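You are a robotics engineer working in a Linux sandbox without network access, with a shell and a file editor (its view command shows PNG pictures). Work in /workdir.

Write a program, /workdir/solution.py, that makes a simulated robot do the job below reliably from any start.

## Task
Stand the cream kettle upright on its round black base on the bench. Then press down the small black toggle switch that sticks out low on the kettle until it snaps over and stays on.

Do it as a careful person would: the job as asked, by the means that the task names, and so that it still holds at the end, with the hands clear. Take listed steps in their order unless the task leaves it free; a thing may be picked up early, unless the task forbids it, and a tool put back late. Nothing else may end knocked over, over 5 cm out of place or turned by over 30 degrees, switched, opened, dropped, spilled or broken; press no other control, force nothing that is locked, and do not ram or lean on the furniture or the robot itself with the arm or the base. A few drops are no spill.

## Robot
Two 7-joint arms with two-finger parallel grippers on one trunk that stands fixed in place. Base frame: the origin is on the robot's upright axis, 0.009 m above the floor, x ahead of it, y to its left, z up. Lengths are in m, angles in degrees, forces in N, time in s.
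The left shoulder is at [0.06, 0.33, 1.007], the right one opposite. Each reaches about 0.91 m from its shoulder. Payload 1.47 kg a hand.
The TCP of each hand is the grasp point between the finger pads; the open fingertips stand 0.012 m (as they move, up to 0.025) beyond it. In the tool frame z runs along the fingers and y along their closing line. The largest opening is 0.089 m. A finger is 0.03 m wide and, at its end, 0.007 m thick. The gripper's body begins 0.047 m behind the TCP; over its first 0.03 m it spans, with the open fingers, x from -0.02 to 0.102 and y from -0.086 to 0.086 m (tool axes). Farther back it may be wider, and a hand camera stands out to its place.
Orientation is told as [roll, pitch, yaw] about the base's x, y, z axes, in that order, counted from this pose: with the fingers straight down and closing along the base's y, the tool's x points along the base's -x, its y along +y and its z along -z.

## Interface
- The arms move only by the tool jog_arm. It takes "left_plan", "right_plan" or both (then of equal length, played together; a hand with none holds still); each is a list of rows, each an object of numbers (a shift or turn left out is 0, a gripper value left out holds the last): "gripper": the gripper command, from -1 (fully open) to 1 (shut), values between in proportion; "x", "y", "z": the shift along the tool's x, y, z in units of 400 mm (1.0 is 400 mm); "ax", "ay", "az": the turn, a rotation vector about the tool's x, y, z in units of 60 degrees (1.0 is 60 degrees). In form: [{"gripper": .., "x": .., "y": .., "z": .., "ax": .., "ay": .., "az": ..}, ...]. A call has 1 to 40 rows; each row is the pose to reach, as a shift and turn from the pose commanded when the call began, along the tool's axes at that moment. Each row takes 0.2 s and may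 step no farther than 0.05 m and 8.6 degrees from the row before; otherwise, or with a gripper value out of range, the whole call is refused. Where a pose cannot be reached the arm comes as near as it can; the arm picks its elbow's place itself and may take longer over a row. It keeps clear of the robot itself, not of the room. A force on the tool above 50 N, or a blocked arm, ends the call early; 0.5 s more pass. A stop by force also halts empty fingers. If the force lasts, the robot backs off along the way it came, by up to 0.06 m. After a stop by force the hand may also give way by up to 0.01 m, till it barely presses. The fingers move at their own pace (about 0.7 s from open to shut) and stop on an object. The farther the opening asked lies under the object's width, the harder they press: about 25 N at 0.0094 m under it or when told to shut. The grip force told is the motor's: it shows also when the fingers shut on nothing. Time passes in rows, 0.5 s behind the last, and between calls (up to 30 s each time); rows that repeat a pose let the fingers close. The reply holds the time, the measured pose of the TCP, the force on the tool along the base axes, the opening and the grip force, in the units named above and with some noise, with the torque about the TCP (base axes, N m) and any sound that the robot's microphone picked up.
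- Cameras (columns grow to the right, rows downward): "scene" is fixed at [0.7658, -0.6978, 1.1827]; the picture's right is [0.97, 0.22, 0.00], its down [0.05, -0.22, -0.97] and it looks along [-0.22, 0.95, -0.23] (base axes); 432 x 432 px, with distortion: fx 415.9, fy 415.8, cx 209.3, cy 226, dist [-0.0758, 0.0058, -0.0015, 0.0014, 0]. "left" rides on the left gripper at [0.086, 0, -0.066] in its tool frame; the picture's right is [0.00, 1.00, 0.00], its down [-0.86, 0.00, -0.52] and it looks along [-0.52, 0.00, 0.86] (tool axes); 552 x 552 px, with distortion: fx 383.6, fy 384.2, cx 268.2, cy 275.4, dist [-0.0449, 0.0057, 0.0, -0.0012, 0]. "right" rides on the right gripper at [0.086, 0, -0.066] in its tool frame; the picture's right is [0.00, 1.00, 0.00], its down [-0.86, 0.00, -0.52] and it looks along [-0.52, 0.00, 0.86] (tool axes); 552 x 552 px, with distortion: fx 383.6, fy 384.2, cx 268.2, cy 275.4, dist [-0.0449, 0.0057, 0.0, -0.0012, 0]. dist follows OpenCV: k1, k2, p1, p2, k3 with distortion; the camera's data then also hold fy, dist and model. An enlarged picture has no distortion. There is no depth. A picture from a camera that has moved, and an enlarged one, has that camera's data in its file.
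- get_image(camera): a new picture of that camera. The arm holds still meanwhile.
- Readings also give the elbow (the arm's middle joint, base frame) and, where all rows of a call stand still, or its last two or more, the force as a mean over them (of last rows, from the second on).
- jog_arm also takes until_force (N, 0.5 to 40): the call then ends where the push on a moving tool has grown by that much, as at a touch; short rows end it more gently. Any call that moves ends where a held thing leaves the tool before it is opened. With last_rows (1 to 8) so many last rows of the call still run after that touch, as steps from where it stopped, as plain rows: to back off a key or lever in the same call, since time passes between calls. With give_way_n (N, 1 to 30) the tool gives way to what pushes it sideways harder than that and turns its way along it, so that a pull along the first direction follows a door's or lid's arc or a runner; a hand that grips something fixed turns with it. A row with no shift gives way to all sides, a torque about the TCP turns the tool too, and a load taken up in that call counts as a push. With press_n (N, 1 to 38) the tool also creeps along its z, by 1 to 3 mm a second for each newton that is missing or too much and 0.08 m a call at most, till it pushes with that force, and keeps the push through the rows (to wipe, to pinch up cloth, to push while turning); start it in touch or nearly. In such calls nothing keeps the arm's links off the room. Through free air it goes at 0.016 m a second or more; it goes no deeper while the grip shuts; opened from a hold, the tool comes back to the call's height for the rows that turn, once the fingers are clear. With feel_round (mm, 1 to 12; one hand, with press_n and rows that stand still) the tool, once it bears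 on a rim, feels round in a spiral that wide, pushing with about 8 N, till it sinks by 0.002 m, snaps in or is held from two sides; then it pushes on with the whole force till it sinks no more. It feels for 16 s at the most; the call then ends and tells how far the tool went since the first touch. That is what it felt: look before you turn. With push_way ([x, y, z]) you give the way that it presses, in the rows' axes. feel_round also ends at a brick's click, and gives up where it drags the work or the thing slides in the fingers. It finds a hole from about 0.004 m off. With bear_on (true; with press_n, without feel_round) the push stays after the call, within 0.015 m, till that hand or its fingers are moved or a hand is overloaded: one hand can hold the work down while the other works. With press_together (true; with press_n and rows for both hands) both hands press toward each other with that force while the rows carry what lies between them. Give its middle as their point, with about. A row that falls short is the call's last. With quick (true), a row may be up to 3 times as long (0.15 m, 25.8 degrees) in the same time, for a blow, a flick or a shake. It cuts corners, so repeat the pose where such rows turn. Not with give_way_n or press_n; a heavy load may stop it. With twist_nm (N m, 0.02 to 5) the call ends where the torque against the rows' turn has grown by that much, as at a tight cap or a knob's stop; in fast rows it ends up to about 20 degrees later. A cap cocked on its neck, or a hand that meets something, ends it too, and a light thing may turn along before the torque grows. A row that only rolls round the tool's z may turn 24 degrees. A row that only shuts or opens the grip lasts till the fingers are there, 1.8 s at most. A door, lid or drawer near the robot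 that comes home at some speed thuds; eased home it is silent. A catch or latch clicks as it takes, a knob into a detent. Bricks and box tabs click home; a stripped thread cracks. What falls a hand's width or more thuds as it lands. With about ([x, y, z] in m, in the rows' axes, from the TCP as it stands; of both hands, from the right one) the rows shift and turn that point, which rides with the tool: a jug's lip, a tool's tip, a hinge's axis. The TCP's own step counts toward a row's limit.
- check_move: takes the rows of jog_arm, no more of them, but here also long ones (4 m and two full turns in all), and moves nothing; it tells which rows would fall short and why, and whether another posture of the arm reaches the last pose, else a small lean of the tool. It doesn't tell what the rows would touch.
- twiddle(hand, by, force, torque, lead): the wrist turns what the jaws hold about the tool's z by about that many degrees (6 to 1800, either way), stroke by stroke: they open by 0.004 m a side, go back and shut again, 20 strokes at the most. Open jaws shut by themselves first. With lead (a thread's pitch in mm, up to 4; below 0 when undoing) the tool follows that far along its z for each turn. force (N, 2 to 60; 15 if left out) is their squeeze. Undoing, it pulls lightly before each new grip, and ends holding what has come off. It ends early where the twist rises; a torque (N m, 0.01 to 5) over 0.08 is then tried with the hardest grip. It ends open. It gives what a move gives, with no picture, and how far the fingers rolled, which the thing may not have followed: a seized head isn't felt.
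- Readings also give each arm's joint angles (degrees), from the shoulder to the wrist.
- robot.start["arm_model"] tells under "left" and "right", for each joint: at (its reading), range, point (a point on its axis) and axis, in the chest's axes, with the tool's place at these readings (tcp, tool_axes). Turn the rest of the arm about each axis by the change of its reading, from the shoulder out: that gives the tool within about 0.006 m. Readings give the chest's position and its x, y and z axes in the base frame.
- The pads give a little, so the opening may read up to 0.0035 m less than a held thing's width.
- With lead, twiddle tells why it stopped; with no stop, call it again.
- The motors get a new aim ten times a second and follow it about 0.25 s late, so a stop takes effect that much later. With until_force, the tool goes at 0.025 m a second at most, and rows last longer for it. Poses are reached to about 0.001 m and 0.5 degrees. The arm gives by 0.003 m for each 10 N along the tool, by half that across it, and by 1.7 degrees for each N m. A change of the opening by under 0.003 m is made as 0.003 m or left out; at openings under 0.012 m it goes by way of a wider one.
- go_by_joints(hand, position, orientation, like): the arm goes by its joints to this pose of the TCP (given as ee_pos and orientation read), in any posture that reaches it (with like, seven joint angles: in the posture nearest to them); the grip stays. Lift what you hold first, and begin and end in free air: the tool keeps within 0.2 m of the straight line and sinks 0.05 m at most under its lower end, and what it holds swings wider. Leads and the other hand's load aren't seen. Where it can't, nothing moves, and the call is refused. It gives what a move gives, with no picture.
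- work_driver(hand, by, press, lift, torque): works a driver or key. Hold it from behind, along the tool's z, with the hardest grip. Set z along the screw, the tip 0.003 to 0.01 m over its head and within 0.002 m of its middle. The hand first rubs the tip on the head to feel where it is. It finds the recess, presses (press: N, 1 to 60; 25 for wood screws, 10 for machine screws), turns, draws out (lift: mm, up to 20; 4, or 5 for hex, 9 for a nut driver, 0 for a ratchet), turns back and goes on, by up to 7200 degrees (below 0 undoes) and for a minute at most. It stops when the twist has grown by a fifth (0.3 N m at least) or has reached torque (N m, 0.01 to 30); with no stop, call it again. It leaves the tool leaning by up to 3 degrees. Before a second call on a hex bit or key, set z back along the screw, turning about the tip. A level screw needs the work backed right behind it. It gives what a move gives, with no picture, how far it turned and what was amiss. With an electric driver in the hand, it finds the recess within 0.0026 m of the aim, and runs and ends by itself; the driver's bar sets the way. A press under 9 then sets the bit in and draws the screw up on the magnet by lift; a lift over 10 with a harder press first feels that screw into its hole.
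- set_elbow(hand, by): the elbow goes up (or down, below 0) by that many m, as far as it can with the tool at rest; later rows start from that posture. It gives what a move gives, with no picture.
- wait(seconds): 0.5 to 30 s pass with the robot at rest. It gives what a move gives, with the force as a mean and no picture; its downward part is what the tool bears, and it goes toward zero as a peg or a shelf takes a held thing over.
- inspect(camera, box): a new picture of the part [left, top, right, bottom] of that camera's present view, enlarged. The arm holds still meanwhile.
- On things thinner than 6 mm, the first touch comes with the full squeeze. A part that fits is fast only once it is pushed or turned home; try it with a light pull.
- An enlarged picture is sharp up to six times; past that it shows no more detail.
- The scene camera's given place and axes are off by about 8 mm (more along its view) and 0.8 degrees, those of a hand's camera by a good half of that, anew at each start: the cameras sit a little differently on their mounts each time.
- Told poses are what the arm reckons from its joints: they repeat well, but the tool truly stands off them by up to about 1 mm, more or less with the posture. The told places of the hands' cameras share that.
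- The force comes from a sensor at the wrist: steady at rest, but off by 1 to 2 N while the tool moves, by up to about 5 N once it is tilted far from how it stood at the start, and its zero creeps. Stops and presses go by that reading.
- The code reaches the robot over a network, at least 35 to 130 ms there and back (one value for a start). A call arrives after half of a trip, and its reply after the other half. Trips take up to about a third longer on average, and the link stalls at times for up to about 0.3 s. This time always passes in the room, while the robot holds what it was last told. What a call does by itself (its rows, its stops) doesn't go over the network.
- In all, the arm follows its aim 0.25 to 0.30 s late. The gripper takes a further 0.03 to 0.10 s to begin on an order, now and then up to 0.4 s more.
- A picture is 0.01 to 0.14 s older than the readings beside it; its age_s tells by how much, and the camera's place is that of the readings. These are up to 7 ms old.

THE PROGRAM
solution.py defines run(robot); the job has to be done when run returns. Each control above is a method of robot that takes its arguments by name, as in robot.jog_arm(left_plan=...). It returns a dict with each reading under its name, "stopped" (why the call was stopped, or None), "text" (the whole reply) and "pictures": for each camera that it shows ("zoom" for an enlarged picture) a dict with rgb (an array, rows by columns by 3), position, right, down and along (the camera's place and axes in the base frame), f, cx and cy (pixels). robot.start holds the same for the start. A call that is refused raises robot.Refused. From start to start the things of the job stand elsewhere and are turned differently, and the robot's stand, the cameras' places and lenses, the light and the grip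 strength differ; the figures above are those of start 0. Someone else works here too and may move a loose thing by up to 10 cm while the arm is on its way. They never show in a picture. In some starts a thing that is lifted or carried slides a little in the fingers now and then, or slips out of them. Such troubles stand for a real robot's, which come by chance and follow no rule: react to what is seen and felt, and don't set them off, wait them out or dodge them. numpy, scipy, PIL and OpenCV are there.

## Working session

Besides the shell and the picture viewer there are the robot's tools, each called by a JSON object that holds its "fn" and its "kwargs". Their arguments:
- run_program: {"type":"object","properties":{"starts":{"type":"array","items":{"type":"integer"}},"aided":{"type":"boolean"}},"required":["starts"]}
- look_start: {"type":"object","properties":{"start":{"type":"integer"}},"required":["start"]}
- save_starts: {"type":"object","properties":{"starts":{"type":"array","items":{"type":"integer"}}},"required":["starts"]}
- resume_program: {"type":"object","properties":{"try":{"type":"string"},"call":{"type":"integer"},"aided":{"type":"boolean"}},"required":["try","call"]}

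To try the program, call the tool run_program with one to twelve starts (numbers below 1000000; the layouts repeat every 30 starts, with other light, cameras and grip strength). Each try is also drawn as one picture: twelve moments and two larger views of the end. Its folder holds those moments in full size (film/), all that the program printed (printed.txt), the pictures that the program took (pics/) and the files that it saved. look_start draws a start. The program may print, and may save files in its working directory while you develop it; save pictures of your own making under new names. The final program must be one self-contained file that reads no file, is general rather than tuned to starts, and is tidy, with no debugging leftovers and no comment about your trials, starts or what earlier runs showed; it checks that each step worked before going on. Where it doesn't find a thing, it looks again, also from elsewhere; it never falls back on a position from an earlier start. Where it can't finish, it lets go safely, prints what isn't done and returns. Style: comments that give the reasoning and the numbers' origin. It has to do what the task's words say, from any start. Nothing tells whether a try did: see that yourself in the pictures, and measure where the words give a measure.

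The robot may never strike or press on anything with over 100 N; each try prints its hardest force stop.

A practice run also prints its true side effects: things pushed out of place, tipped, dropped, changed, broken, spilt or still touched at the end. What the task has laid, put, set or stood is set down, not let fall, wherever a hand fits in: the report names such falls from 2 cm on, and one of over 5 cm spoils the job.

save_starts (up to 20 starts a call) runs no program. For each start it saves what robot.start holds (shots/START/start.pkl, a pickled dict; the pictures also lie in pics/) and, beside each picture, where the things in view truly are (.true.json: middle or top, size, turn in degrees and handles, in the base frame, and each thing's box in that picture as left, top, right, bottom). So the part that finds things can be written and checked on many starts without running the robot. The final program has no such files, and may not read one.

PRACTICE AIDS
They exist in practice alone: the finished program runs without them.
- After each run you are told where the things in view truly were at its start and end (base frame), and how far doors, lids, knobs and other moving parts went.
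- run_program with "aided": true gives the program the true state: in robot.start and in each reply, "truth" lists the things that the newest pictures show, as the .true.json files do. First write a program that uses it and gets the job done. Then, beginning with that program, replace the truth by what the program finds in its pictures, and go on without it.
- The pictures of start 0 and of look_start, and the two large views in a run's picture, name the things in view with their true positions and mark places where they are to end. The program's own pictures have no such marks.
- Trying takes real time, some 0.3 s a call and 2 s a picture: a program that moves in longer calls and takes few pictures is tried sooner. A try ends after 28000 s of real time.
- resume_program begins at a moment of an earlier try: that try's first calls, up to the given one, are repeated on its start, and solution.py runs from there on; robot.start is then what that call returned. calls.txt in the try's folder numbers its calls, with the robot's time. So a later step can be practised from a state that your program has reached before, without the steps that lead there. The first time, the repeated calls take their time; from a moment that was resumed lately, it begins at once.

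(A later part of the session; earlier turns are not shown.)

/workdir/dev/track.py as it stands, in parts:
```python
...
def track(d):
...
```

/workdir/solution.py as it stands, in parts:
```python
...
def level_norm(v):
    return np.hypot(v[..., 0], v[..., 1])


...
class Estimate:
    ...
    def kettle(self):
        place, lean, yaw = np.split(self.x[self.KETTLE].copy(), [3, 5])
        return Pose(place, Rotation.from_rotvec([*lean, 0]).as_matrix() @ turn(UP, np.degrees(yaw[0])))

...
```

{"fn": "run_program", "kwargs": {"starts": [525000,555001,585002,615003,645005,675006,705007,735009,765010,795012,825013,855014], "aided": false}}

```text
start 525000: the program ran to its end; ended at 154 s after 127 calls; force stops 0; side effects: none; picture: runs/029_start525000/film.png
truly, at the start (base frame, m): kettle middle [0.76, 0.142, 0.939], turned -40.0 degrees; kettle base top [0.677, -0.137, 0.858], turned 1.0 degrees; kettle switch middle [0.716, 0.053, 0.863], turned to -0.0 degrees (shut 0.0, open 14.0); kettle lid middle [0.739, 0.161, 1.04], turned to -0.0 degrees (shut 0.0, open 82.0); kettle base middle [0.677, -0.137, 0.853], turned -179.0 degrees
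truly, at the end (base frame, m): kettle middle [0.686, -0.166, 0.955], turned -69.0 degrees; kettle switch middle [0.605, -0.222, 0.87], turned to 14.0 degrees (shut 0.0, open 14.0); kettle lid middle [0.676, -0.14, 1.056], turned to -0.0 degrees (shut 0.0, open 82.0); kettle base middle [0.677, -0.137, 0.853], turned -179.0 degrees
truly, parts that move: kettle switch turns from 0 (shut) to 14 (open) degrees: -0 at the start, -0 to 14 on the way, 14 at the end; kettle lid turns from 0 (shut) to 82 (open) degrees: -0 at the start, -0 to -0 on the way, -0 at the end; tea bench right drawer slides from 0 (shut) to 370 (open) mm: 63.9 at the start, 63.9 to 63.9 on the way, 63.9 at the end
Done: the kettle stands on its base and its switch is on.

start 555001: the program ran to its end; ended at 144 s after 109 calls; force stops 0; side effects: none; picture: runs/029_start555001/film.png
truly, at the start (base frame, m): kettle middle [0.742, 0.073, 0.948], turned -171.0 degrees; kettle base top [0.753, -0.17, 0.867], turned -103.0 degrees; kettle switch middle [0.703, 0.164, 0.872], turned to -0.0 degrees (shut 0.0, open 14.0); kettle lid middle [0.77, 0.077, 1.049], turned to -0.0 degrees (shut 0.0, open 82.0)
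truly, at the end (base frame, m): kettle middle [0.722, -0.174, 0.964], turned -169.0 degrees; kettle switch middle [0.681, -0.084, 0.879], turned to 14.0 degrees (shut 0.0, open 14.0); kettle lid middle [0.75, -0.169, 1.065], turned to -0.0 degrees (shut 0.0, open 82.0); kettle base middle [0.753, -0.17, 0.862], turned 77.0 degrees
truly, parts that move: kettle switch turns from 0 (shut) to 14 (open) degrees: -0 at the start, -0 to 14 on the way, 14 at the end; kettle lid turns from 0 (shut) to 82 (open) degrees: -0 at the start, -0 to -0 on the way, -0 at the end; tea bench right drawer slides from 0 (shut) to 370 (open) mm: 33.5 at the start, 33.5 to 33.5 on the way, 33.5 at the end
Done: the kettle stands on its base and its switch is on.

start 585002: the program ran to its end; ended at 153 s after 111 calls; force stops 0; side effects: none; picture: runs/029_start585002/film.png
truly, at the start (base frame, m): kettle middle [0.692, 0.178, 0.948], turned -114.0 degrees; kettle base top [0.714, -0.121, 0.867], turned 98.0 degrees; kettle switch middle [0.594, 0.195, 0.872], turned to -0.0 degrees (shut 0.0, open 14.0); kettle lid middle [0.704, 0.203, 1.049], turned to -0.0 degrees (shut 0.0, open 82.0)
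truly, at the end (base frame, m): kettle middle [0.693, -0.145, 0.964], turned -130.0 degrees; kettle switch middle [0.605, -0.102, 0.879], turned to 14.0 degrees (shut 0.0, open 14.0); kettle lid middle [0.712, -0.124, 1.065], turned to -0.0 degrees (shut 0.0, open 82.0); kettle base middle [0.714, -0.121, 0.861], turned -82.0 degrees
truly, parts that move: kettle switch turns from 0 (shut) to 14 (open) degrees: -0 at the start, -0 to 14 on the way, 14 at the end; kettle lid turns from 0 (shut) to 82 (open) degrees: -0 at the start, -0 to -0 on the way, -0 at the end; tea bench right drawer slides from 0 (shut) to 370 (open) mm: 50.6 at the start, 50.6 to 50.6 on the way, 50.6 at the end
Done: the kettle stands on its base and its switch is on.

start 615003: the program ran to its end; ended at 193 s after 153 calls; force stops 0; side effects: none; picture: runs/029_start615003/film.png
truly, at the start (base frame, m): kettle middle [0.755, 0.273, 0.951], turned -127.0 degrees; kettle base top [0.635, -0.037, 0.87], turned 166.0 degrees; kettle switch middle [0.664, 0.312, 0.875], turned to -0.0 degrees (shut 0.0, open 14.0); lid middle [0.557, 0.54, 0.913], turned -83.0 degrees; lunch box middle [0.557, 0.54, 0.883], turned -83.0 degrees; kettle lid middle [0.773, 0.295, 1.052], turned to -0.0 degrees (shut 0.0, open 82.0)
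truly, at the end (base frame, m): kettle middle [0.618, -0.065, 0.967], turned -120.0 degrees; kettle switch middle [0.524, -0.037, 0.882], turned to 14.0 degrees (shut 0.0, open 14.0); kettle lid middle [0.633, -0.041, 1.068], turned to -0.0 degrees (shut 0.0, open 82.0); kettle base middle [0.635, -0.037, 0.865], turned -14.0 degrees; lid middle [0.557, 0.54, 0.913], turned -83.0 degrees
truly, parts that move: kettle switch turns from 0 (shut) to 14 (open) degrees: -0 at the start, -0 to 14 on the way, 14 at the end; kettle lid turns from 0 (shut) to 82 (open) degrees: -0 at the start, -0 to -0 on the way, -0 at the end; tea bench right drawer slides from 0 (shut) to 370 (open) mm: 0 at the start, 0 to 0 on the way, 0 at the end
Looking again: the arm came into a posture that does not suit the move.
Looking again: the arm came into a posture that does not suit the move.
Done: the kettle stands on its base and its switch is on.

start 645005: the program ran to its end; ended at 157 s after 119 calls; force stops 0; side effects: none; picture: runs/029_start645005/film.png
truly, at the start (base frame, m): kettle middle [0.674, 0.135, 0.946], turned -156.0 degrees; kettle base top [0.776, -0.133, 0.865], turned 97.0 degrees; kettle switch middle [0.613, 0.213, 0.87], turned to -0.0 degrees (shut 0.0, open 14.0); kettle lid middle [0.7, 0.146, 1.047], turned to -0.0 degrees (shut 0.0, open 82.0)
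truly, at the end (base frame, m): kettle middle [0.748, -0.149, 0.962], turned -150.0 degrees; kettle switch middle [0.68, -0.077, 0.877], turned to 14.0 degrees (shut 0.0, open 14.0); kettle lid middle [0.772, -0.135, 1.063], turned to -0.0 degrees (shut 0.0, open 82.0); kettle base middle [0.776, -0.133, 0.86], turned -83.0 degrees
truly, parts that move: kettle switch turns from 0 (shut) to 14 (open) degrees: -0 at the start, -0 to 14 on the way, 14 at the end; kettle lid turns from 0 (shut) to 82 (open) degrees: -0 at the start, -0 to -0 on the way, -0 at the end; tea bench right drawer slides from 0 (shut) to 370 (open) mm: 43.2 at the start, 43.2 to 43.2 on the way, 43.2 at the end
Done: the kettle stands on its base and its switch is on.

start 675006: the program ran to its end; ended at 178 s after 109 calls; force stops 0; side effects: none; picture: runs/029_start675006/film.png
truly, at the start (base frame, m): kettle middle [0.773, 0.036, 0.945], turned -173.0 degrees; kettle base top [0.846, -0.235, 0.864], turned 143.0 degrees; kettle switch middle [0.737, 0.129, 0.869], turned to -0.0 degrees (shut 0.0, open 14.0)
truly, at the end (base frame, m): kettle middle [0.815, -0.228, 0.961], turned 171.0 degrees; kettle switch middle [0.807, -0.13, 0.876], turned to 14.0 degrees (shut 0.0, open 14.0); kettle lid middle [0.843, -0.233, 1.062], turned to -0.0 degrees (shut 0.0, open 82.0); lid middle [0.709, 0.368, 0.906], turned -93.0 degrees
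truly, parts that move: kettle switch turns from 0 (shut) to 14 (open) degrees: -0 at the start, -0 to 14 on the way, 14 at the end; kettle lid turns from 0 (shut) to 82 (open) degrees: -0 at the start, -0 to -0 on the way, -0 at the end; tea bench right drawer slides from 0 (shut) to 370 (open) mm: 54.5 at the start, 54.5 to 54.5 on the way, 54.5 at the end
Done: the kettle stands on its base and its switch is on.

start 705007: the program ran to its end; ended at 175 s after 135 calls; force stops 0; side effects: none; picture: runs/029_start705007/film.png
truly, at the start (base frame, m): kettle middle [0.642, -0.018, 0.943], turned -165.0 degrees; kettle base top [0.729, -0.295, 0.862], turned -92.0 degrees; kettle switch middle [0.594, 0.069, 0.867], turned to -0.0 degrees (shut 0.0, open 14.0); kettle lid middle [0.669, -0.011, 1.044], turned to -0.0 degrees (shut 0.0, open 82.0)
truly, at the end (base frame, m): kettle middle [0.696, -0.289, 0.959], turned 170.0 degrees; kettle switch middle [0.689, -0.191, 0.874], turned to 14.0 degrees (shut 0.0, open 14.0); kettle lid middle [0.724, -0.294, 1.06], turned to -0.0 degrees (shut 0.0, open 82.0); kettle base middle [0.729, -0.295, 0.856], turned 88.0 degrees
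truly, parts that move: kettle switch turns from 0 (shut) to 14 (open) degrees: -0 at the start, -0 to 14 on the way, 14 at the end; kettle lid turns from 0 (shut) to 82 (open) degrees: -0 at the start, -0 to -0 on the way, -0 at the end; tea bench right drawer slides from 0 (shut) to 370 (open) mm: 0 at the start, 0 to 0 on the way, 0 at the end
Done: the kettle stands on its base and its switch is on.

start 735009: the program ran to its end; ended at 202 s after 135 calls; force stops 0; side effects: none; picture: runs/029_start735009/film.png
truly, at the start (base frame, m): kettle middle [0.728, 0.117, 0.947], turned -69.0 degrees; kettle base top [0.772, -0.299, 0.866], turned -95.0 degrees; kettle switch middle [0.647, 0.059, 0.871], turned to -0.0 degrees (shut 0.0, open 14.0); kettle lid middle [0.719, 0.143, 1.048], turned to -0.0 degrees (shut 0.0, open 82.0)
truly, at the end (base frame, m): kettle middle [0.779, -0.326, 0.963], turned -69.0 degrees; kettle switch middle [0.698, -0.382, 0.878], turned to 14.0 degrees (shut 0.0, open 14.0); kettle lid middle [0.769, -0.299, 1.064], turned to -0.0 degrees (shut 0.0, open 82.0); kettle base middle [0.772, -0.299, 0.861], turned 85.0 degrees
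truly, parts that move: kettle switch turns from 0 (shut) to 14 (open) degrees: -0 at the start, -0 to 14 on the way, 14 at the end; kettle lid turns from 0 (shut) to 82 (open) degrees: -0 at the start, -0 to -0 on the way, -0 at the end; tea bench right drawer slides from 0 (shut) to 370 (open) mm: 0 at the start, 0 to 0 on the way, 0 at the end
Done: the kettle stands on its base and its switch is on.

start 765010: the program ran to its end; ended at 179 s after 126 calls; force stops 0; side effects: none; picture: runs/029_start765010/film.png
truly, at the start (base frame, m): kettle middle [0.713, -0.086, 0.944], turned -10.0 degrees; kettle base top [0.705, -0.337, 0.863], turned -96.0 degrees; kettle switch middle [0.72, -0.185, 0.868], turned to -0.0 degrees (shut 0.0, open 14.0); kettle lid middle [0.686, -0.08, 1.045], turned to -0.0 degrees (shut 0.0, open 82.0)
truly, at the end (base frame, m): kettle middle [0.716, -0.366, 0.96], turned -70.0 degrees; kettle switch middle [0.635, -0.421, 0.875], turned to 14.0 degrees (shut 0.0, open 14.0); kettle lid middle [0.707, -0.339, 1.061], turned to -0.0 degrees (shut 0.0, open 82.0); kettle base middle [0.705, -0.337, 0.857], turned 84.0 degrees
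truly, parts that move: kettle switch turns from 0 (shut) to 14 (open) degrees: -0 at the start, -0 to 14 on the way, 14 at the end; kettle lid turns from 0 (shut) to 82 (open) degrees: -0 at the start, -0 to -0 on the way, -0 at the end; tea bench right drawer slides from 0 (shut) to 370 (open) mm: 0 at the start, 0 to 0 on the way, 0 at the end
Looking again: the arm came into a posture that does not suit the move.
Done: the kettle stands on its base and its switch is on.

start 795012: the program ran to its end; ended at 146 s after 118 calls; force stops 0; side effects: none; picture: runs/029_start795012/film.png
truly, at the start (base frame, m): kettle middle [0.665, 0.303, 0.946], turned 87.0 degrees; kettle base top [0.732, -0.051, 0.864], turned -87.0 degrees; kettle switch middle [0.763, 0.322, 0.87], turned to -0.0 degrees (shut 0.0, open 14.0); kettle lid middle [0.663, 0.275, 1.047], turned to -0.0 degrees (shut 0.0, open 82.0); lid middle [0.605, 0.607, 0.907], turned -87.0 degrees
truly, at the end (base frame, m): kettle middle [0.719, -0.022, 0.962], turned 112.0 degrees; kettle switch middle [0.799, 0.036, 0.876], turned to 14.0 degrees (shut 0.0, open 14.0); kettle lid middle [0.729, -0.048, 1.063], turned to -0.0 degrees (shut 0.0, open 82.0); kettle base middle [0.732, -0.051, 0.859], turned 93.0 degrees
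truly, parts that move: kettle switch turns from 0 (shut) to 14 (open) degrees: -0 at the start, -0 to 14 on the way, 14 at the end; kettle lid turns from 0 (shut) to 82 (open) degrees: -0 at the start, -0 to -0 on the way, -0 at the end; microwave power dial turns from 0 (shut) to 180 (open) degrees: 180 at the start, 180 to 180 on the way, 180 at the end; microwave timer dial turns from 0 (shut) to 300 (open) degrees: 0 at the start, 0 to 0 on the way, 0 at the end; tea bench left drawer slides from 0 (shut) to 370 (open) mm: 43.4 at the start, 43.4 to 43.4 on the way, 43.4 at the end; tea bench right drawer slides from 0 (shut) to 370 (open) mm: 0 at the start, 0 to 0 on the way, 0 at the end
Done: the kettle stands on its base and its switch is on.

start 825013: the program ran to its end; ended at 174 s after 119 calls; force stops 0; side effects: none; picture: runs/029_start825013/film.png
truly, at the start (base frame, m): kettle middle [0.701, 0.152, 0.94], turned -58.0 degrees; kettle base top [0.793, -0.293, 0.859], turned -94.0 degrees; kettle switch middle [0.632, 0.081, 0.865], turned to -0.0 degrees (shut 0.0, open 14.0); kettle lid middle [0.687, 0.176, 1.041], turned to -0.0 degrees (shut 0.0, open 82.0)
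truly, at the end (base frame, m): kettle middle [0.805, -0.322, 0.956], turned -69.0 degrees; kettle switch middle [0.724, -0.378, 0.871], turned to 14.0 degrees (shut 0.0, open 14.0); kettle lid middle [0.795, -0.295, 1.057], turned to -0.0 degrees (shut 0.0, open 82.0); kettle base middle [0.793, -0.293, 0.854], turned 86.0 degrees
truly, parts that move: kettle switch turns from 0 (shut) to 14 (open) degrees: -0 at the start, -0 to 14 on the way, 14 at the end; kettle lid turns from 0 (shut) to 82 (open) degrees: -0 at the start, -0 to -0 on the way, -0 at the end; tea bench right drawer slides from 0 (shut) to 370 (open) mm: 52 at the start, 52 to 52 on the way, 52 at the end
Done: the kettle stands on its base and its switch is on.

start 855014: the program ran to its end; ended at 157 s after 119 calls; force stops 0; side effects: none; picture: runs/029_start855014/film.png
truly, at the start (base frame, m): kettle middle [0.737, 0.101, 0.943], turned 126.0 degrees; kettle base top [0.701, -0.236, 0.862], turned -129.0 degrees; kettle switch middle [0.8, 0.178, 0.868], turned to -0.0 degrees (shut 0.0, open 14.0); kettle lid middle [0.753, 0.078, 1.044], turned to -0.0 degrees (shut 0.0, open 82.0)
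truly, at the end (base frame, m): kettle middle [0.677, -0.215, 0.959], turned 140.0 degrees; kettle switch middle [0.72, -0.127, 0.874], turned to 14.0 degrees (shut 0.0, open 14.0); kettle lid middle [0.698, -0.234, 1.06], turned to -0.0 degrees (shut 0.0, open 82.0); kettle base middle [0.701, -0.236, 0.857], turned 51.0 degrees
truly, parts that move: kettle switch turns from 0 (shut) to 14 (open) degrees: -0 at the start, -0 to 14 on the way, 14 at the end; kettle lid turns from 0 (shut) to 82 (open) degrees: -0 at the start, -0 to -0 on the way, -0 at the end; tea bench left drawer slides from 0 (shut) to 370 (open) mm: 62.7 at the start, 62.7 to 62.7 on the way, 62.7 at the end; microwave timer dial turns from 0 (shut) to 300 (open) degrees: 0 at the start, 0 to 0 on the way, 0 at the end; tea bench right drawer slides from 0 (shut) to 370 (open) mm: 36.6 at the start, 36.6 to 36.6 on the way, 36.6 at the end
Done: the kettle stands on its base and its switch is on.
```

{"fn": "run_program", "kwargs": {"starts": [885015,915016,945020,975022,21023,51024,81025,111026,141029,171000,201011,231010], "aided": false}}

```text
start 885015: the program ran to its end; ended at 148 s after 119 calls; force stops 0; side effects: none; picture: runs/030_start885015/film.png
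truly, at the start (base frame, m): kettle middle [0.808, -0.081, 0.953], turned -81.0 degrees; kettle base top [0.582, -0.197, 0.871], turned -174.0 degrees; kettle switch middle [0.717, -0.12, 0.877], turned to -0.0 degrees (shut 0.0, open 14.0); kettle base middle [0.582, -0.197, 0.866], turned 6.0 degrees; kettle lid middle [0.804, -0.053, 1.053], turned to -0.0 degrees (shut 0.0, open 82.0)
truly, at the end (base frame, m): kettle middle [0.588, -0.23, 0.969], turned -80.0 degrees; kettle switch middle [0.498, -0.269, 0.883], turned to 14.0 degrees (shut 0.0, open 14.0); kettle lid middle [0.584, -0.202, 1.069], turned to -0.0 degrees (shut 0.0, open 82.0); kettle base middle [0.582, -0.197, 0.866], turned 6.0 degrees
truly, parts that move: kettle switch turns from 0 (shut) to 14 (open) degrees: -0 at the start, -0 to 14 on the way, 14 at the end; kettle lid turns from 0 (shut) to 82 (open) degrees: -0 at the start, -0 to -0 on the way, -0 at the end; tea bench right drawer slides from 0 (shut) to 370 (open) mm: 0 at the start, 0 to 0 on the way, 0 at the end
Done: the kettle stands on its base and its switch is on.

start 915016: the program ran to its end; ended at 150 s after 115 calls; force stops 0; side effects: none; picture: runs/030_start915016/film.png
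truly, at the start (base frame, m): kettle middle [0.828, 0.13, 0.94], turned 50.0 degrees; kettle base top [0.67, -0.204, 0.858], turned -44.0 degrees; kettle switch middle [0.917, 0.086, 0.864], turned to -0.0 degrees (shut 0.0, open 14.0)
truly, at the end (base frame, m): kettle middle [0.693, -0.183, 0.956], turned 40.0 degrees; kettle switch middle [0.772, -0.241, 0.87], turned to 14.0 degrees (shut 0.0, open 14.0); kettle lid middle [0.672, -0.2, 1.056], turned to -0.0 degrees (shut 0.0, open 82.0); kettle base middle [0.67, -0.204, 0.853], turned 136.0 degrees
truly, parts that move: kettle switch turns from 0 (shut) to 14 (open) degrees: -0 at the start, -0 to 14 on the way, 14 at the end; kettle lid turns from 0 (shut) to 82 (open) degrees: -0 at the start, -0 to -0 on the way, -0 at the end; microwave power dial turns from 0 (shut) to 180 (open) degrees: 180 at the start, 180 to 180 on the way, 180 at the end; microwave timer dial turns from 0 (shut) to 300 (open) degrees: 0 at the start, 0 to 0 on the way, 0 at the end; tea bench left drawer slides from 0 (shut) to 370 (open) mm: 0 at the start, 0 to 0 on the way, 0 at the end; tea bench right drawer slides from 0 (shut) to 370 (open) mm: 0 at the start, 0 to 0 on the way, 0 at the end
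Done: the kettle stands on its base and its switch is on.

start 945020: the program ran to its end; ended at 152 s after 127 calls; force stops 0; side effects: none; picture: runs/030_start945020/film.png
truly, at the start (base frame, m): kettle middle [0.851, 0.073, 0.947], turned -164.0 degrees; kettle base top [0.695, -0.166, 0.866], turned -96.0 degrees; kettle switch middle [0.801, 0.16, 0.871], turned to -0.0 degrees (shut 0.0, open 14.0)
truly, at the end (base frame, m): kettle middle [0.665, -0.177, 0.963], turned -159.0 degrees; kettle switch middle [0.609, -0.096, 0.878], turned to 14.0 degrees (shut 0.0, open 14.0); kettle lid middle [0.691, -0.167, 1.064], turned to -0.0 degrees (shut 0.0, open 82.0); kettle base middle [0.695, -0.167, 0.861], turned 84.0 degrees
truly, parts that move: kettle switch turns from 0 (shut) to 14 (open) degrees: -0 at the start, -0 to 14 on the way, 14 at the end; kettle lid turns from 0 (shut) to 82 (open) degrees: -0 at the start, -0 to -0 on the way, -0 at the end; tea bench right drawer slides from 0 (shut) to 370 (open) mm: 0 at the start, 0 to 0 on the way, 0 at the end
Done: the kettle stands on its base and its switch is on.

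start 975022: the program ran to its end; ended at 161 s after 120 calls; force stops 0; side effects: none; picture: runs/030_start975022/film.png
truly, at the start (base frame, m): kettle middle [0.643, 0.147, 0.94], turned -35.0 degrees; kettle base top [0.612, -0.137, 0.859], turned -39.0 degrees; kettle switch middle [0.606, 0.055, 0.864], turned to -0.0 degrees (shut 0.0, open 14.0); kettle lid middle [0.62, 0.164, 1.041], turned to -0.0 degrees (shut 0.0, open 82.0); kettle base middle [0.612, -0.137, 0.854], turned 141.0 degrees
truly, at the end (base frame, m): kettle middle [0.627, -0.165, 0.956], turned -58.0 degrees; kettle switch middle [0.558, -0.235, 0.871], turned to 14.0 degrees (shut 0.0, open 14.0); kettle lid middle [0.613, -0.141, 1.057], turned to -0.0 degrees (shut 0.0, open 82.0); kettle base middle [0.612, -0.137, 0.854], turned 141.0 degrees
truly, parts that move: kettle switch turns from 0 (shut) to 14 (open) degrees: -0 at the start, -0 to 14 on the way, 14 at the end; kettle lid turns from 0 (shut) to 82 (open) degrees: -0 at the start, -0 to -0 on the way, -0 at the end; tea bench right drawer slides from 0 (shut) to 370 (open) mm: 0 at the start, 0 to 0 on the way, 0 at the end
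Done: the kettle stands on its base and its switch is on.

start 21023: the program ran to its end; ended at 156 s after 128 calls; force stops 0; side effects: none; picture: runs/030_start21023/film.png
truly, at the start (base frame, m): kettle middle [0.741, 0.002, 0.954], turned 173.0 degrees; kettle base top [0.665, -0.225, 0.872], turned -25.0 degrees; kettle switch middle [0.728, 0.101, 0.878], turned to -0.0 degrees (shut 0.0, open 14.0)
truly, at the end (base frame, m): kettle middle [0.634, -0.223, 0.97], turned 180.0 degrees; kettle switch middle [0.61, -0.128, 0.884], turned to 14.0 degrees (shut 0.0, open 14.0); kettle lid middle [0.662, -0.224, 1.071], turned to -0.0 degrees (shut 0.0, open 82.0); kettle base middle [0.665, -0.225, 0.867], turned 155.0 degrees
truly, parts that move: kettle switch turns from 0 (shut) to 14 (open) degrees: -0 at the start, -0 to 14 on the way, 14 at the end; kettle lid turns from 0 (shut) to 82 (open) degrees: -0 at the start, -0 to -0 on the way, -0 at the end; tea bench right drawer slides from 0 (shut) to 370 (open) mm: 0 at the start, 0 to 0 on the way, 0 at the end
Done: the kettle stands on its base and its switch is on.

start 51024: the program ran to its end; ended at 167 s after 139 calls; force stops 0; side effects: none; picture: runs/030_start51024/film.png
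truly, at the start (base frame, m): kettle middle [0.682, 0.219, 0.952], turned 109.0 degrees; kettle base top [0.627, -0.147, 0.871], turned -143.0 degrees; kettle switch middle [0.766, 0.273, 0.876], turned to -0.0 degrees (shut 0.0, open 14.0); kettle base middle [0.627, -0.147, 0.866], turned 37.0 degrees; kettle lid middle [0.69, 0.192, 1.053], turned to -0.0 degrees (shut 0.0, open 82.0)
truly, at the end (base frame, m): kettle middle [0.626, -0.117, 0.968], turned 90.0 degrees; kettle switch middle [0.722, -0.093, 0.883], turned to 14.0 degrees (shut 0.0, open 14.0); kettle lid middle [0.625, -0.145, 1.069], turned to -0.0 degrees (shut 0.0, open 82.0); kettle base middle [0.627, -0.147, 0.866], turned 37.0 degrees
truly, parts that move: kettle switch turns from 0 (shut) to 14 (open) degrees: -0 at the start, -0 to 14 on the way, 14 at the end; kettle lid turns from 0 (shut) to 82 (open) degrees: -0 at the start, -0 to -0 on the way, -0 at the end; microwave power dial turns from 0 (shut) to 180 (open) degrees: 180 at the start, 180 to 180 on the way, 180 at the end; microwave timer dial turns from 0 (shut) to 300 (open) degrees: 0 at the start, 0 to 0 on the way, 0 at the end; tea bench left drawer slides from 0 (shut) to 370 (open) mm: 0 at the start, 0 to 0 on the way, 0 at the end; tea bench right drawer slides from 0 (shut) to 370 (open) mm: 0 at the start, 0 to 0 on the way, 0 at the end
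Done: the kettle stands on its base and its switch is on.

start 81025: the program ran to its end; ended at 162 s after 118 calls; force stops 0; side effects: none; picture: runs/030_start81025/film.png
truly, at the start (base frame, m): kettle middle [0.563, 0.209, 0.95], turned 174.0 degrees; kettle base top [0.839, -0.024, 0.868], turned -129.0 degrees; kettle switch middle [0.548, 0.308, 0.874], turned to -0.0 degrees (shut 0.0, open 14.0); kettle lid middle [0.59, 0.206, 1.05], turned to -0.0 degrees (shut 0.0, open 82.0)
truly, at the end (base frame, m): kettle middle [0.81, -0.012, 0.966], turned 161.0 degrees; kettle switch middle [0.819, 0.086, 0.88], turned to 14.0 degrees (shut 0.0, open 14.0); kettle lid middle [0.836, -0.022, 1.066], turned to -0.0 degrees (shut 0.0, open 82.0)
truly, parts that move: kettle switch turns from 0 (shut) to 14 (open) degrees: -0 at the start, -0 to 14 on the way, 14 at the end; kettle lid turns from 0 (shut) to 82 (open) degrees: -0 at the start, -0 to -0 on the way, -0 at the end; tea bench right drawer slides from 0 (shut) to 370 (open) mm: 0 at the start, 0 to 0 on the way, 0 at the end
Done: the kettle stands on its base and its switch is on.

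start 111026: the program ran to its end; ended at 162 s after 119 calls; force stops 0; side effects: none; picture: runs/030_start111026/film.png
truly, at the start (base frame, m): kettle middle [0.781, 0.055, 0.948], turned -119.0 degrees; kettle base top [0.618, -0.207, 0.866], turned 1.0 degrees; kettle switch middle [0.685, 0.081, 0.872], turned to -0.0 degrees (shut 0.0, open 14.0); kettle base middle [0.618, -0.207, 0.861], turned -179.0 degrees
truly, at the end (base frame, m): kettle middle [0.598, -0.231, 0.964], turned -130.0 degrees; kettle switch middle [0.51, -0.187, 0.878], turned to 14.0 degrees (shut 0.0, open 14.0); kettle lid middle [0.617, -0.21, 1.065], turned to -0.0 degrees (shut 0.0, open 82.0); kettle base middle [0.618, -0.207, 0.861], turned -179.0 degrees
truly, parts that move: kettle switch turns from 0 (shut) to 14 (open) degrees: -0 at the start, -0 to 14 on the way, 14 at the end; kettle lid turns from 0 (shut) to 82 (open) degrees: -0 at the start, -0 to -0 on the way, -0 at the end; tea bench right drawer slides from 0 (shut) to 370 (open) mm: 0 at the start, 0 to 0 on the way, 0 at the end
Done: the kettle stands on its base and its switch is on.

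start 141029: the program ran to its end; ended at 151 s after 119 calls; force stops 0; side effects: none; picture: runs/030_start141029/film.png
truly, at the start (base frame, m): kettle middle [0.77, 0.202, 0.946], turned -137.0 degrees; kettle base top [0.674, -0.146, 0.865], turned -78.0 degrees; kettle switch middle [0.687, 0.256, 0.87], turned to -0.0 degrees (shut 0.0, open 14.0); kettle base middle [0.674, -0.146, 0.86], turned 102.0 degrees
truly, at the end (base frame, m): kettle middle [0.652, -0.17, 0.962], turned -130.0 degrees; kettle switch middle [0.564, -0.127, 0.877], turned to 14.0 degrees (shut 0.0, open 14.0); kettle lid middle [0.671, -0.149, 1.063], turned to -0.0 degrees (shut 0.0, open 82.0); kettle base middle [0.674, -0.146, 0.86], turned 102.0 degrees
truly, parts that move: kettle switch turns from 0 (shut) to 14 (open) degrees: -0 at the start, -0 to 14 on the way, 14 at the end; kettle lid turns from 0 (shut) to 82 (open) degrees: -0 at the start, -0 to -0 on the way, -0 at the end; tea bench right drawer slides from 0 (shut) to 370 (open) mm: 0 at the start, 0 to 0 on the way, 0 at the end
Done: the kettle stands on its base and its switch is on.

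start 171000: the program ran to its end; ended at 153 s after 119 calls; force stops 0; side effects: none; picture: runs/030_start171000/film.png
truly, at the start (base frame, m): kettle middle [0.76, 0.142, 0.939], turned -40.0 degrees; kettle base top [0.677, -0.137, 0.858], turned 1.0 degrees; kettle switch middle [0.716, 0.053, 0.863], turned to -0.0 degrees (shut 0.0, open 14.0); kettle base middle [0.677, -0.137, 0.853], turned -179.0 degrees
truly, at the end (base frame, m): kettle middle [0.691, -0.164, 0.955], turned -59.0 degrees; kettle switch middle [0.622, -0.234, 0.87], turned to 14.0 degrees (shut 0.0, open 14.0); kettle lid middle [0.677, -0.14, 1.056], turned to -0.0 degrees (shut 0.0, open 82.0); kettle base middle [0.677, -0.137, 0.853], turned -179.0 degrees
truly, parts that move: kettle switch turns from 0 (shut) to 14 (open) degrees: -0 at the start, -0 to 14 on the way, 14 at the end; kettle lid turns from 0 (shut) to 82 (open) degrees: -0 at the start, -0 to -0 on the way, -0 at the end; tea bench right drawer slides from 0 (shut) to 370 (open) mm: 63.9 at the start, 63.9 to 63.9 on the way, 63.9 at the end
Done: the kettle stands on its base and its switch is on.

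start 201011: the program ran to its end; ended at 209 s after 145 calls; force stops 0; side effects: none; picture: runs/030_start201011/film.png
truly, at the start (base frame, m): kettle middle [0.912, 0.166, 0.952], turned -85.0 degrees; kettle base top [0.716, -0.284, 0.87], turned -152.0 degrees; kettle switch middle [0.817, 0.133, 0.876], turned to -0.0 degrees (shut 0.0, open 14.0)
truly, at the end (base frame, m): kettle middle [0.696, -0.307, 0.968], turned -129.0 degrees; kettle switch middle [0.607, -0.265, 0.882], turned to 14.0 degrees (shut 0.0, open 14.0); kettle lid middle [0.714, -0.286, 1.069], turned to -0.0 degrees (shut 0.0, open 82.0); kettle base middle [0.716, -0.284, 0.865], turned 28.0 degrees
truly, parts that move: kettle switch turns from 0 (shut) to 14 (open) degrees: -0 at the start, -0 to 14 on the way, 14 at the end; kettle lid turns from 0 (shut) to 82 (open) degrees: -0 at the start, -0 to -0 on the way, -0 at the end; microwave power dial turns from 0 (shut) to 180 (open) degrees: 180 at the start, 180 to 180 on the way, 180 at the end; microwave timer dial turns from 0 (shut) to 300 (open) degrees: 0 at the start, 0 to 0 on the way, 0 at the end; tea bench left drawer slides from 0 (shut) to 370 (open) mm: 0 at the start, 0 to 0 on the way, 0 at the end; microwave door turns from 0 (shut) to 100 (open) degrees: 0 at the start, 0 to 0 on the way, 0 at the end; tea bench right drawer slides from 0 (shut) to 370 (open) mm: 50 at the start, 50 to 50 on the way, 50 at the end
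Done: the kettle stands on its base and its switch is on.

start 231010: the program ran to its end; ended at 187 s after 132 calls; force stops 0; side effects: none; picture: runs/030_start231010/film.png
truly, at the start (base frame, m): kettle middle [0.713, -0.086, 0.944], turned -10.0 degrees; kettle base top [0.705, -0.337, 0.863], turned -96.0 degrees; kettle switch middle [0.72, -0.185, 0.868], turned to -0.0 degrees (shut 0.0, open 14.0); kettle lid middle [0.686, -0.08, 1.045], turned to -0.0 degrees (shut 0.0, open 82.0)
truly, at the end (base frame, m): kettle middle [0.717, -0.365, 0.96], turned -73.0 degrees; kettle switch middle [0.632, -0.415, 0.875], turned to 14.0 degrees (shut 0.0, open 14.0); kettle lid middle [0.709, -0.338, 1.061], turned to -0.0 degrees (shut 0.0, open 82.0); kettle base middle [0.705, -0.338, 0.857], turned 84.0 degrees
truly, parts that move: kettle switch turns from 0 (shut) to 14 (open) degrees: -0 at the start, -0 to 14 on the way, 14 at the end; kettle lid turns from 0 (shut) to 82 (open) degrees: -0 at the start, -0 to -0 on the way, -0 at the end; tea bench right drawer slides from 0 (shut) to 370 (open) mm: 0 at the start, 0 to 0 on the way, 0 at the end
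Looking again: the arm came into a posture that does not suit the move.
Done: the kettle stands on its base and its switch is on.
```

```bash
cd /workdir && cmp solution.py runs/030_start231010/solution.py && cp solution.py dev/solution_030_clean.py && echo same && grep -nE "open\(|truth|pickle|TODO|start [0-9]" solution.py; OMP_NUM_THREADS=1 python3 dev/endgap.py 'runs/028*' 'runs/029*' 'runs/030*'
cat > dev/slips.py <<'E'
import sys; sys.path.insert(0,'/workdir/dev')
from track import *
for d in sys.argv[1:]:
    worst=0; first=None; tilt=0
    for n,e,held in track(d):
        if e is None: continue
        if held is None: first=None
        else:
            if first is None: first=held[1]
            if e.kettle.p[2]-e.bench>0.02: worst=max(worst,np.linalg.norm(held[1].p-first.p)); tilt=max(tilt,e.kettle.tilt)
        last=e
    print(d[5:], 'slide %.0f mm, tilt %.0f; end off %.1f mm tilt %.1f'%(worst*1000,tilt,S.level_norm(last.kettle.p-last.base)*1000,last.kettle.tilt),flush=True)
E
ls -d runs/028* runs/029* runs/030* | OMP_NUM_THREADS=1 timeout 570 xargs -n 18 -P 2 python3 dev/slips.py
```

```text
same
105017:0.131 195017:0.131 225017:0.132 255019:0.212 285019:0.212 315008:0.199 345011:0.150 375018:0.279 405021:0.141 435027:0.147 465004:0.322 495028:0.202 525000:0.164 555001:0.170 585002:0.171 615003:0.128 645005:0.189 675006:0.228 705007:0.141 735009:0.194 765010:0.141 795012:0.228 825013:0.213 855014:0.143 111026:0.133 141029:0.131 171000:0.165 201011:0.151 21023:0.131 231010:0.141 51024:0.156 81025:0.284 885015:0.153 915016:0.147 945020:0.150 975022:0.182
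028_start105017 slide 4 mm, tilt 1; end off 1.6 mm tilt 0.2
028_start195017 slide 6 mm, tilt 2; end off 0.7 mm tilt 0.3
028_start225017 slide 8 mm, tilt 2; end off 1.6 mm tilt 0.2
029_start705007 slide 8 mm, tilt 6; end off 2.3 mm tilt 0.3
028_start255019 slide 8 mm, tilt 2; end off 1.8 mm tilt 0.1
028_start285019 slide 4 mm, tilt 4; end off 1.2 mm tilt 0.1
028_start315008 slide 12 mm, tilt 4; end off 0.8 mm tilt 0.2
028_start345011 slide 2 mm, tilt 3; end off 3.2 mm tilt 0.3
029_start735009 slide 12 mm, tilt 4; end off 5.7 mm tilt 0.5
028_start375018 slide 1 mm, tilt 2; end off 1.5 mm tilt 0.1
028_start405021 slide 2 mm, tilt 3; end off 2.9 mm tilt 0.2
028_start435027 slide 3 mm, tilt 2; end off 1.5 mm tilt 0.2
029_start765010 slide 2 mm, tilt 2; end off 1.1 mm tilt 0.3
028_start465004 slide 8 mm, tilt 2; end off 1.5 mm tilt 0.1
029_start795012 slide 2 mm, tilt 1; end off 0.8 mm tilt 0.1
028_start495028 slide 2 mm, tilt 2; end off 2.1 mm tilt 0.1
029_start525000 slide 9 mm, tilt 2; end off 2.5 mm tilt 0.3
029_start555001 slide 2 mm, tilt 2; end off 1.1 mm tilt 0.2
029_start585002 slide 1 mm, tilt 2; end off 1.2 mm tilt 0.2
029_start825013 slide 3 mm, tilt 5; end off 0.7 mm tilt 0.1
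029_start615003 slide 3 mm, tilt 3; end off 1.7 mm tilt 0.2
029_start855014 slide 2 mm, tilt 2; end off 0.8 mm tilt 0.1
029_start645005 slide 1 mm, tilt 3; end off 1.2 mm tilt 0.1
029_start675006 slide 3 mm, tilt 3; end off 1.3 mm tilt 0.1
030_start111026 slide 1 mm, tilt 3; end off 0.3 mm tilt 0.2
030_start141029 slide 3 mm, tilt 3; end off 2.0 mm tilt 0.1
030_start171000 slide 2 mm, tilt 2; end off 1.8 mm tilt 0.1
030_start201011 slide 2 mm, tilt 2; end off 1.0 mm tilt 0.1
030_start21023 slide 5 mm, tilt 4; end off 1.7 mm tilt 0.2
030_start231010 slide 7 mm, tilt 2; end off 3.4 mm tilt 0.3
030_start51024 slide 4 mm, tilt 5; end off 1.1 mm tilt 0.1
030_start81025 slide 4 mm, tilt 2; end off 0.9 mm tilt 0.1
030_start885015 slide 5 mm, tilt 2; end off 1.7 mm tilt 0.0
030_start915016 slide 1 mm, tilt 2; end off 1.1 mm tilt 0.1
030_start945020 slide 3 mm, tilt 7; end off 0.8 mm tilt 0.1
030_start975022 slide 1 mm, tilt 2; end off 1.5 mm tilt 0.3
```

View /workdir/runs/030_start231010/film.png

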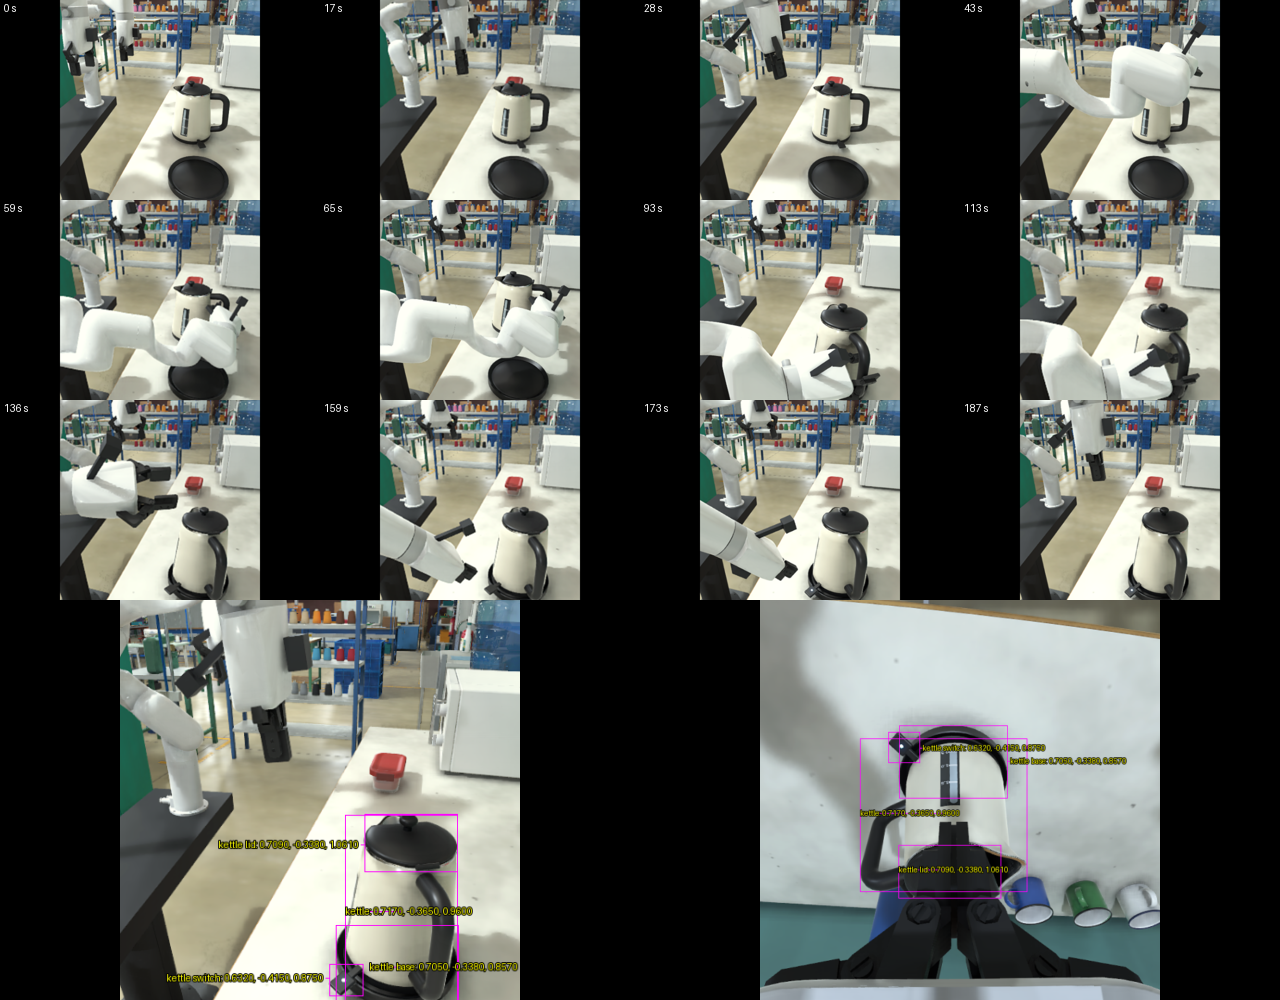

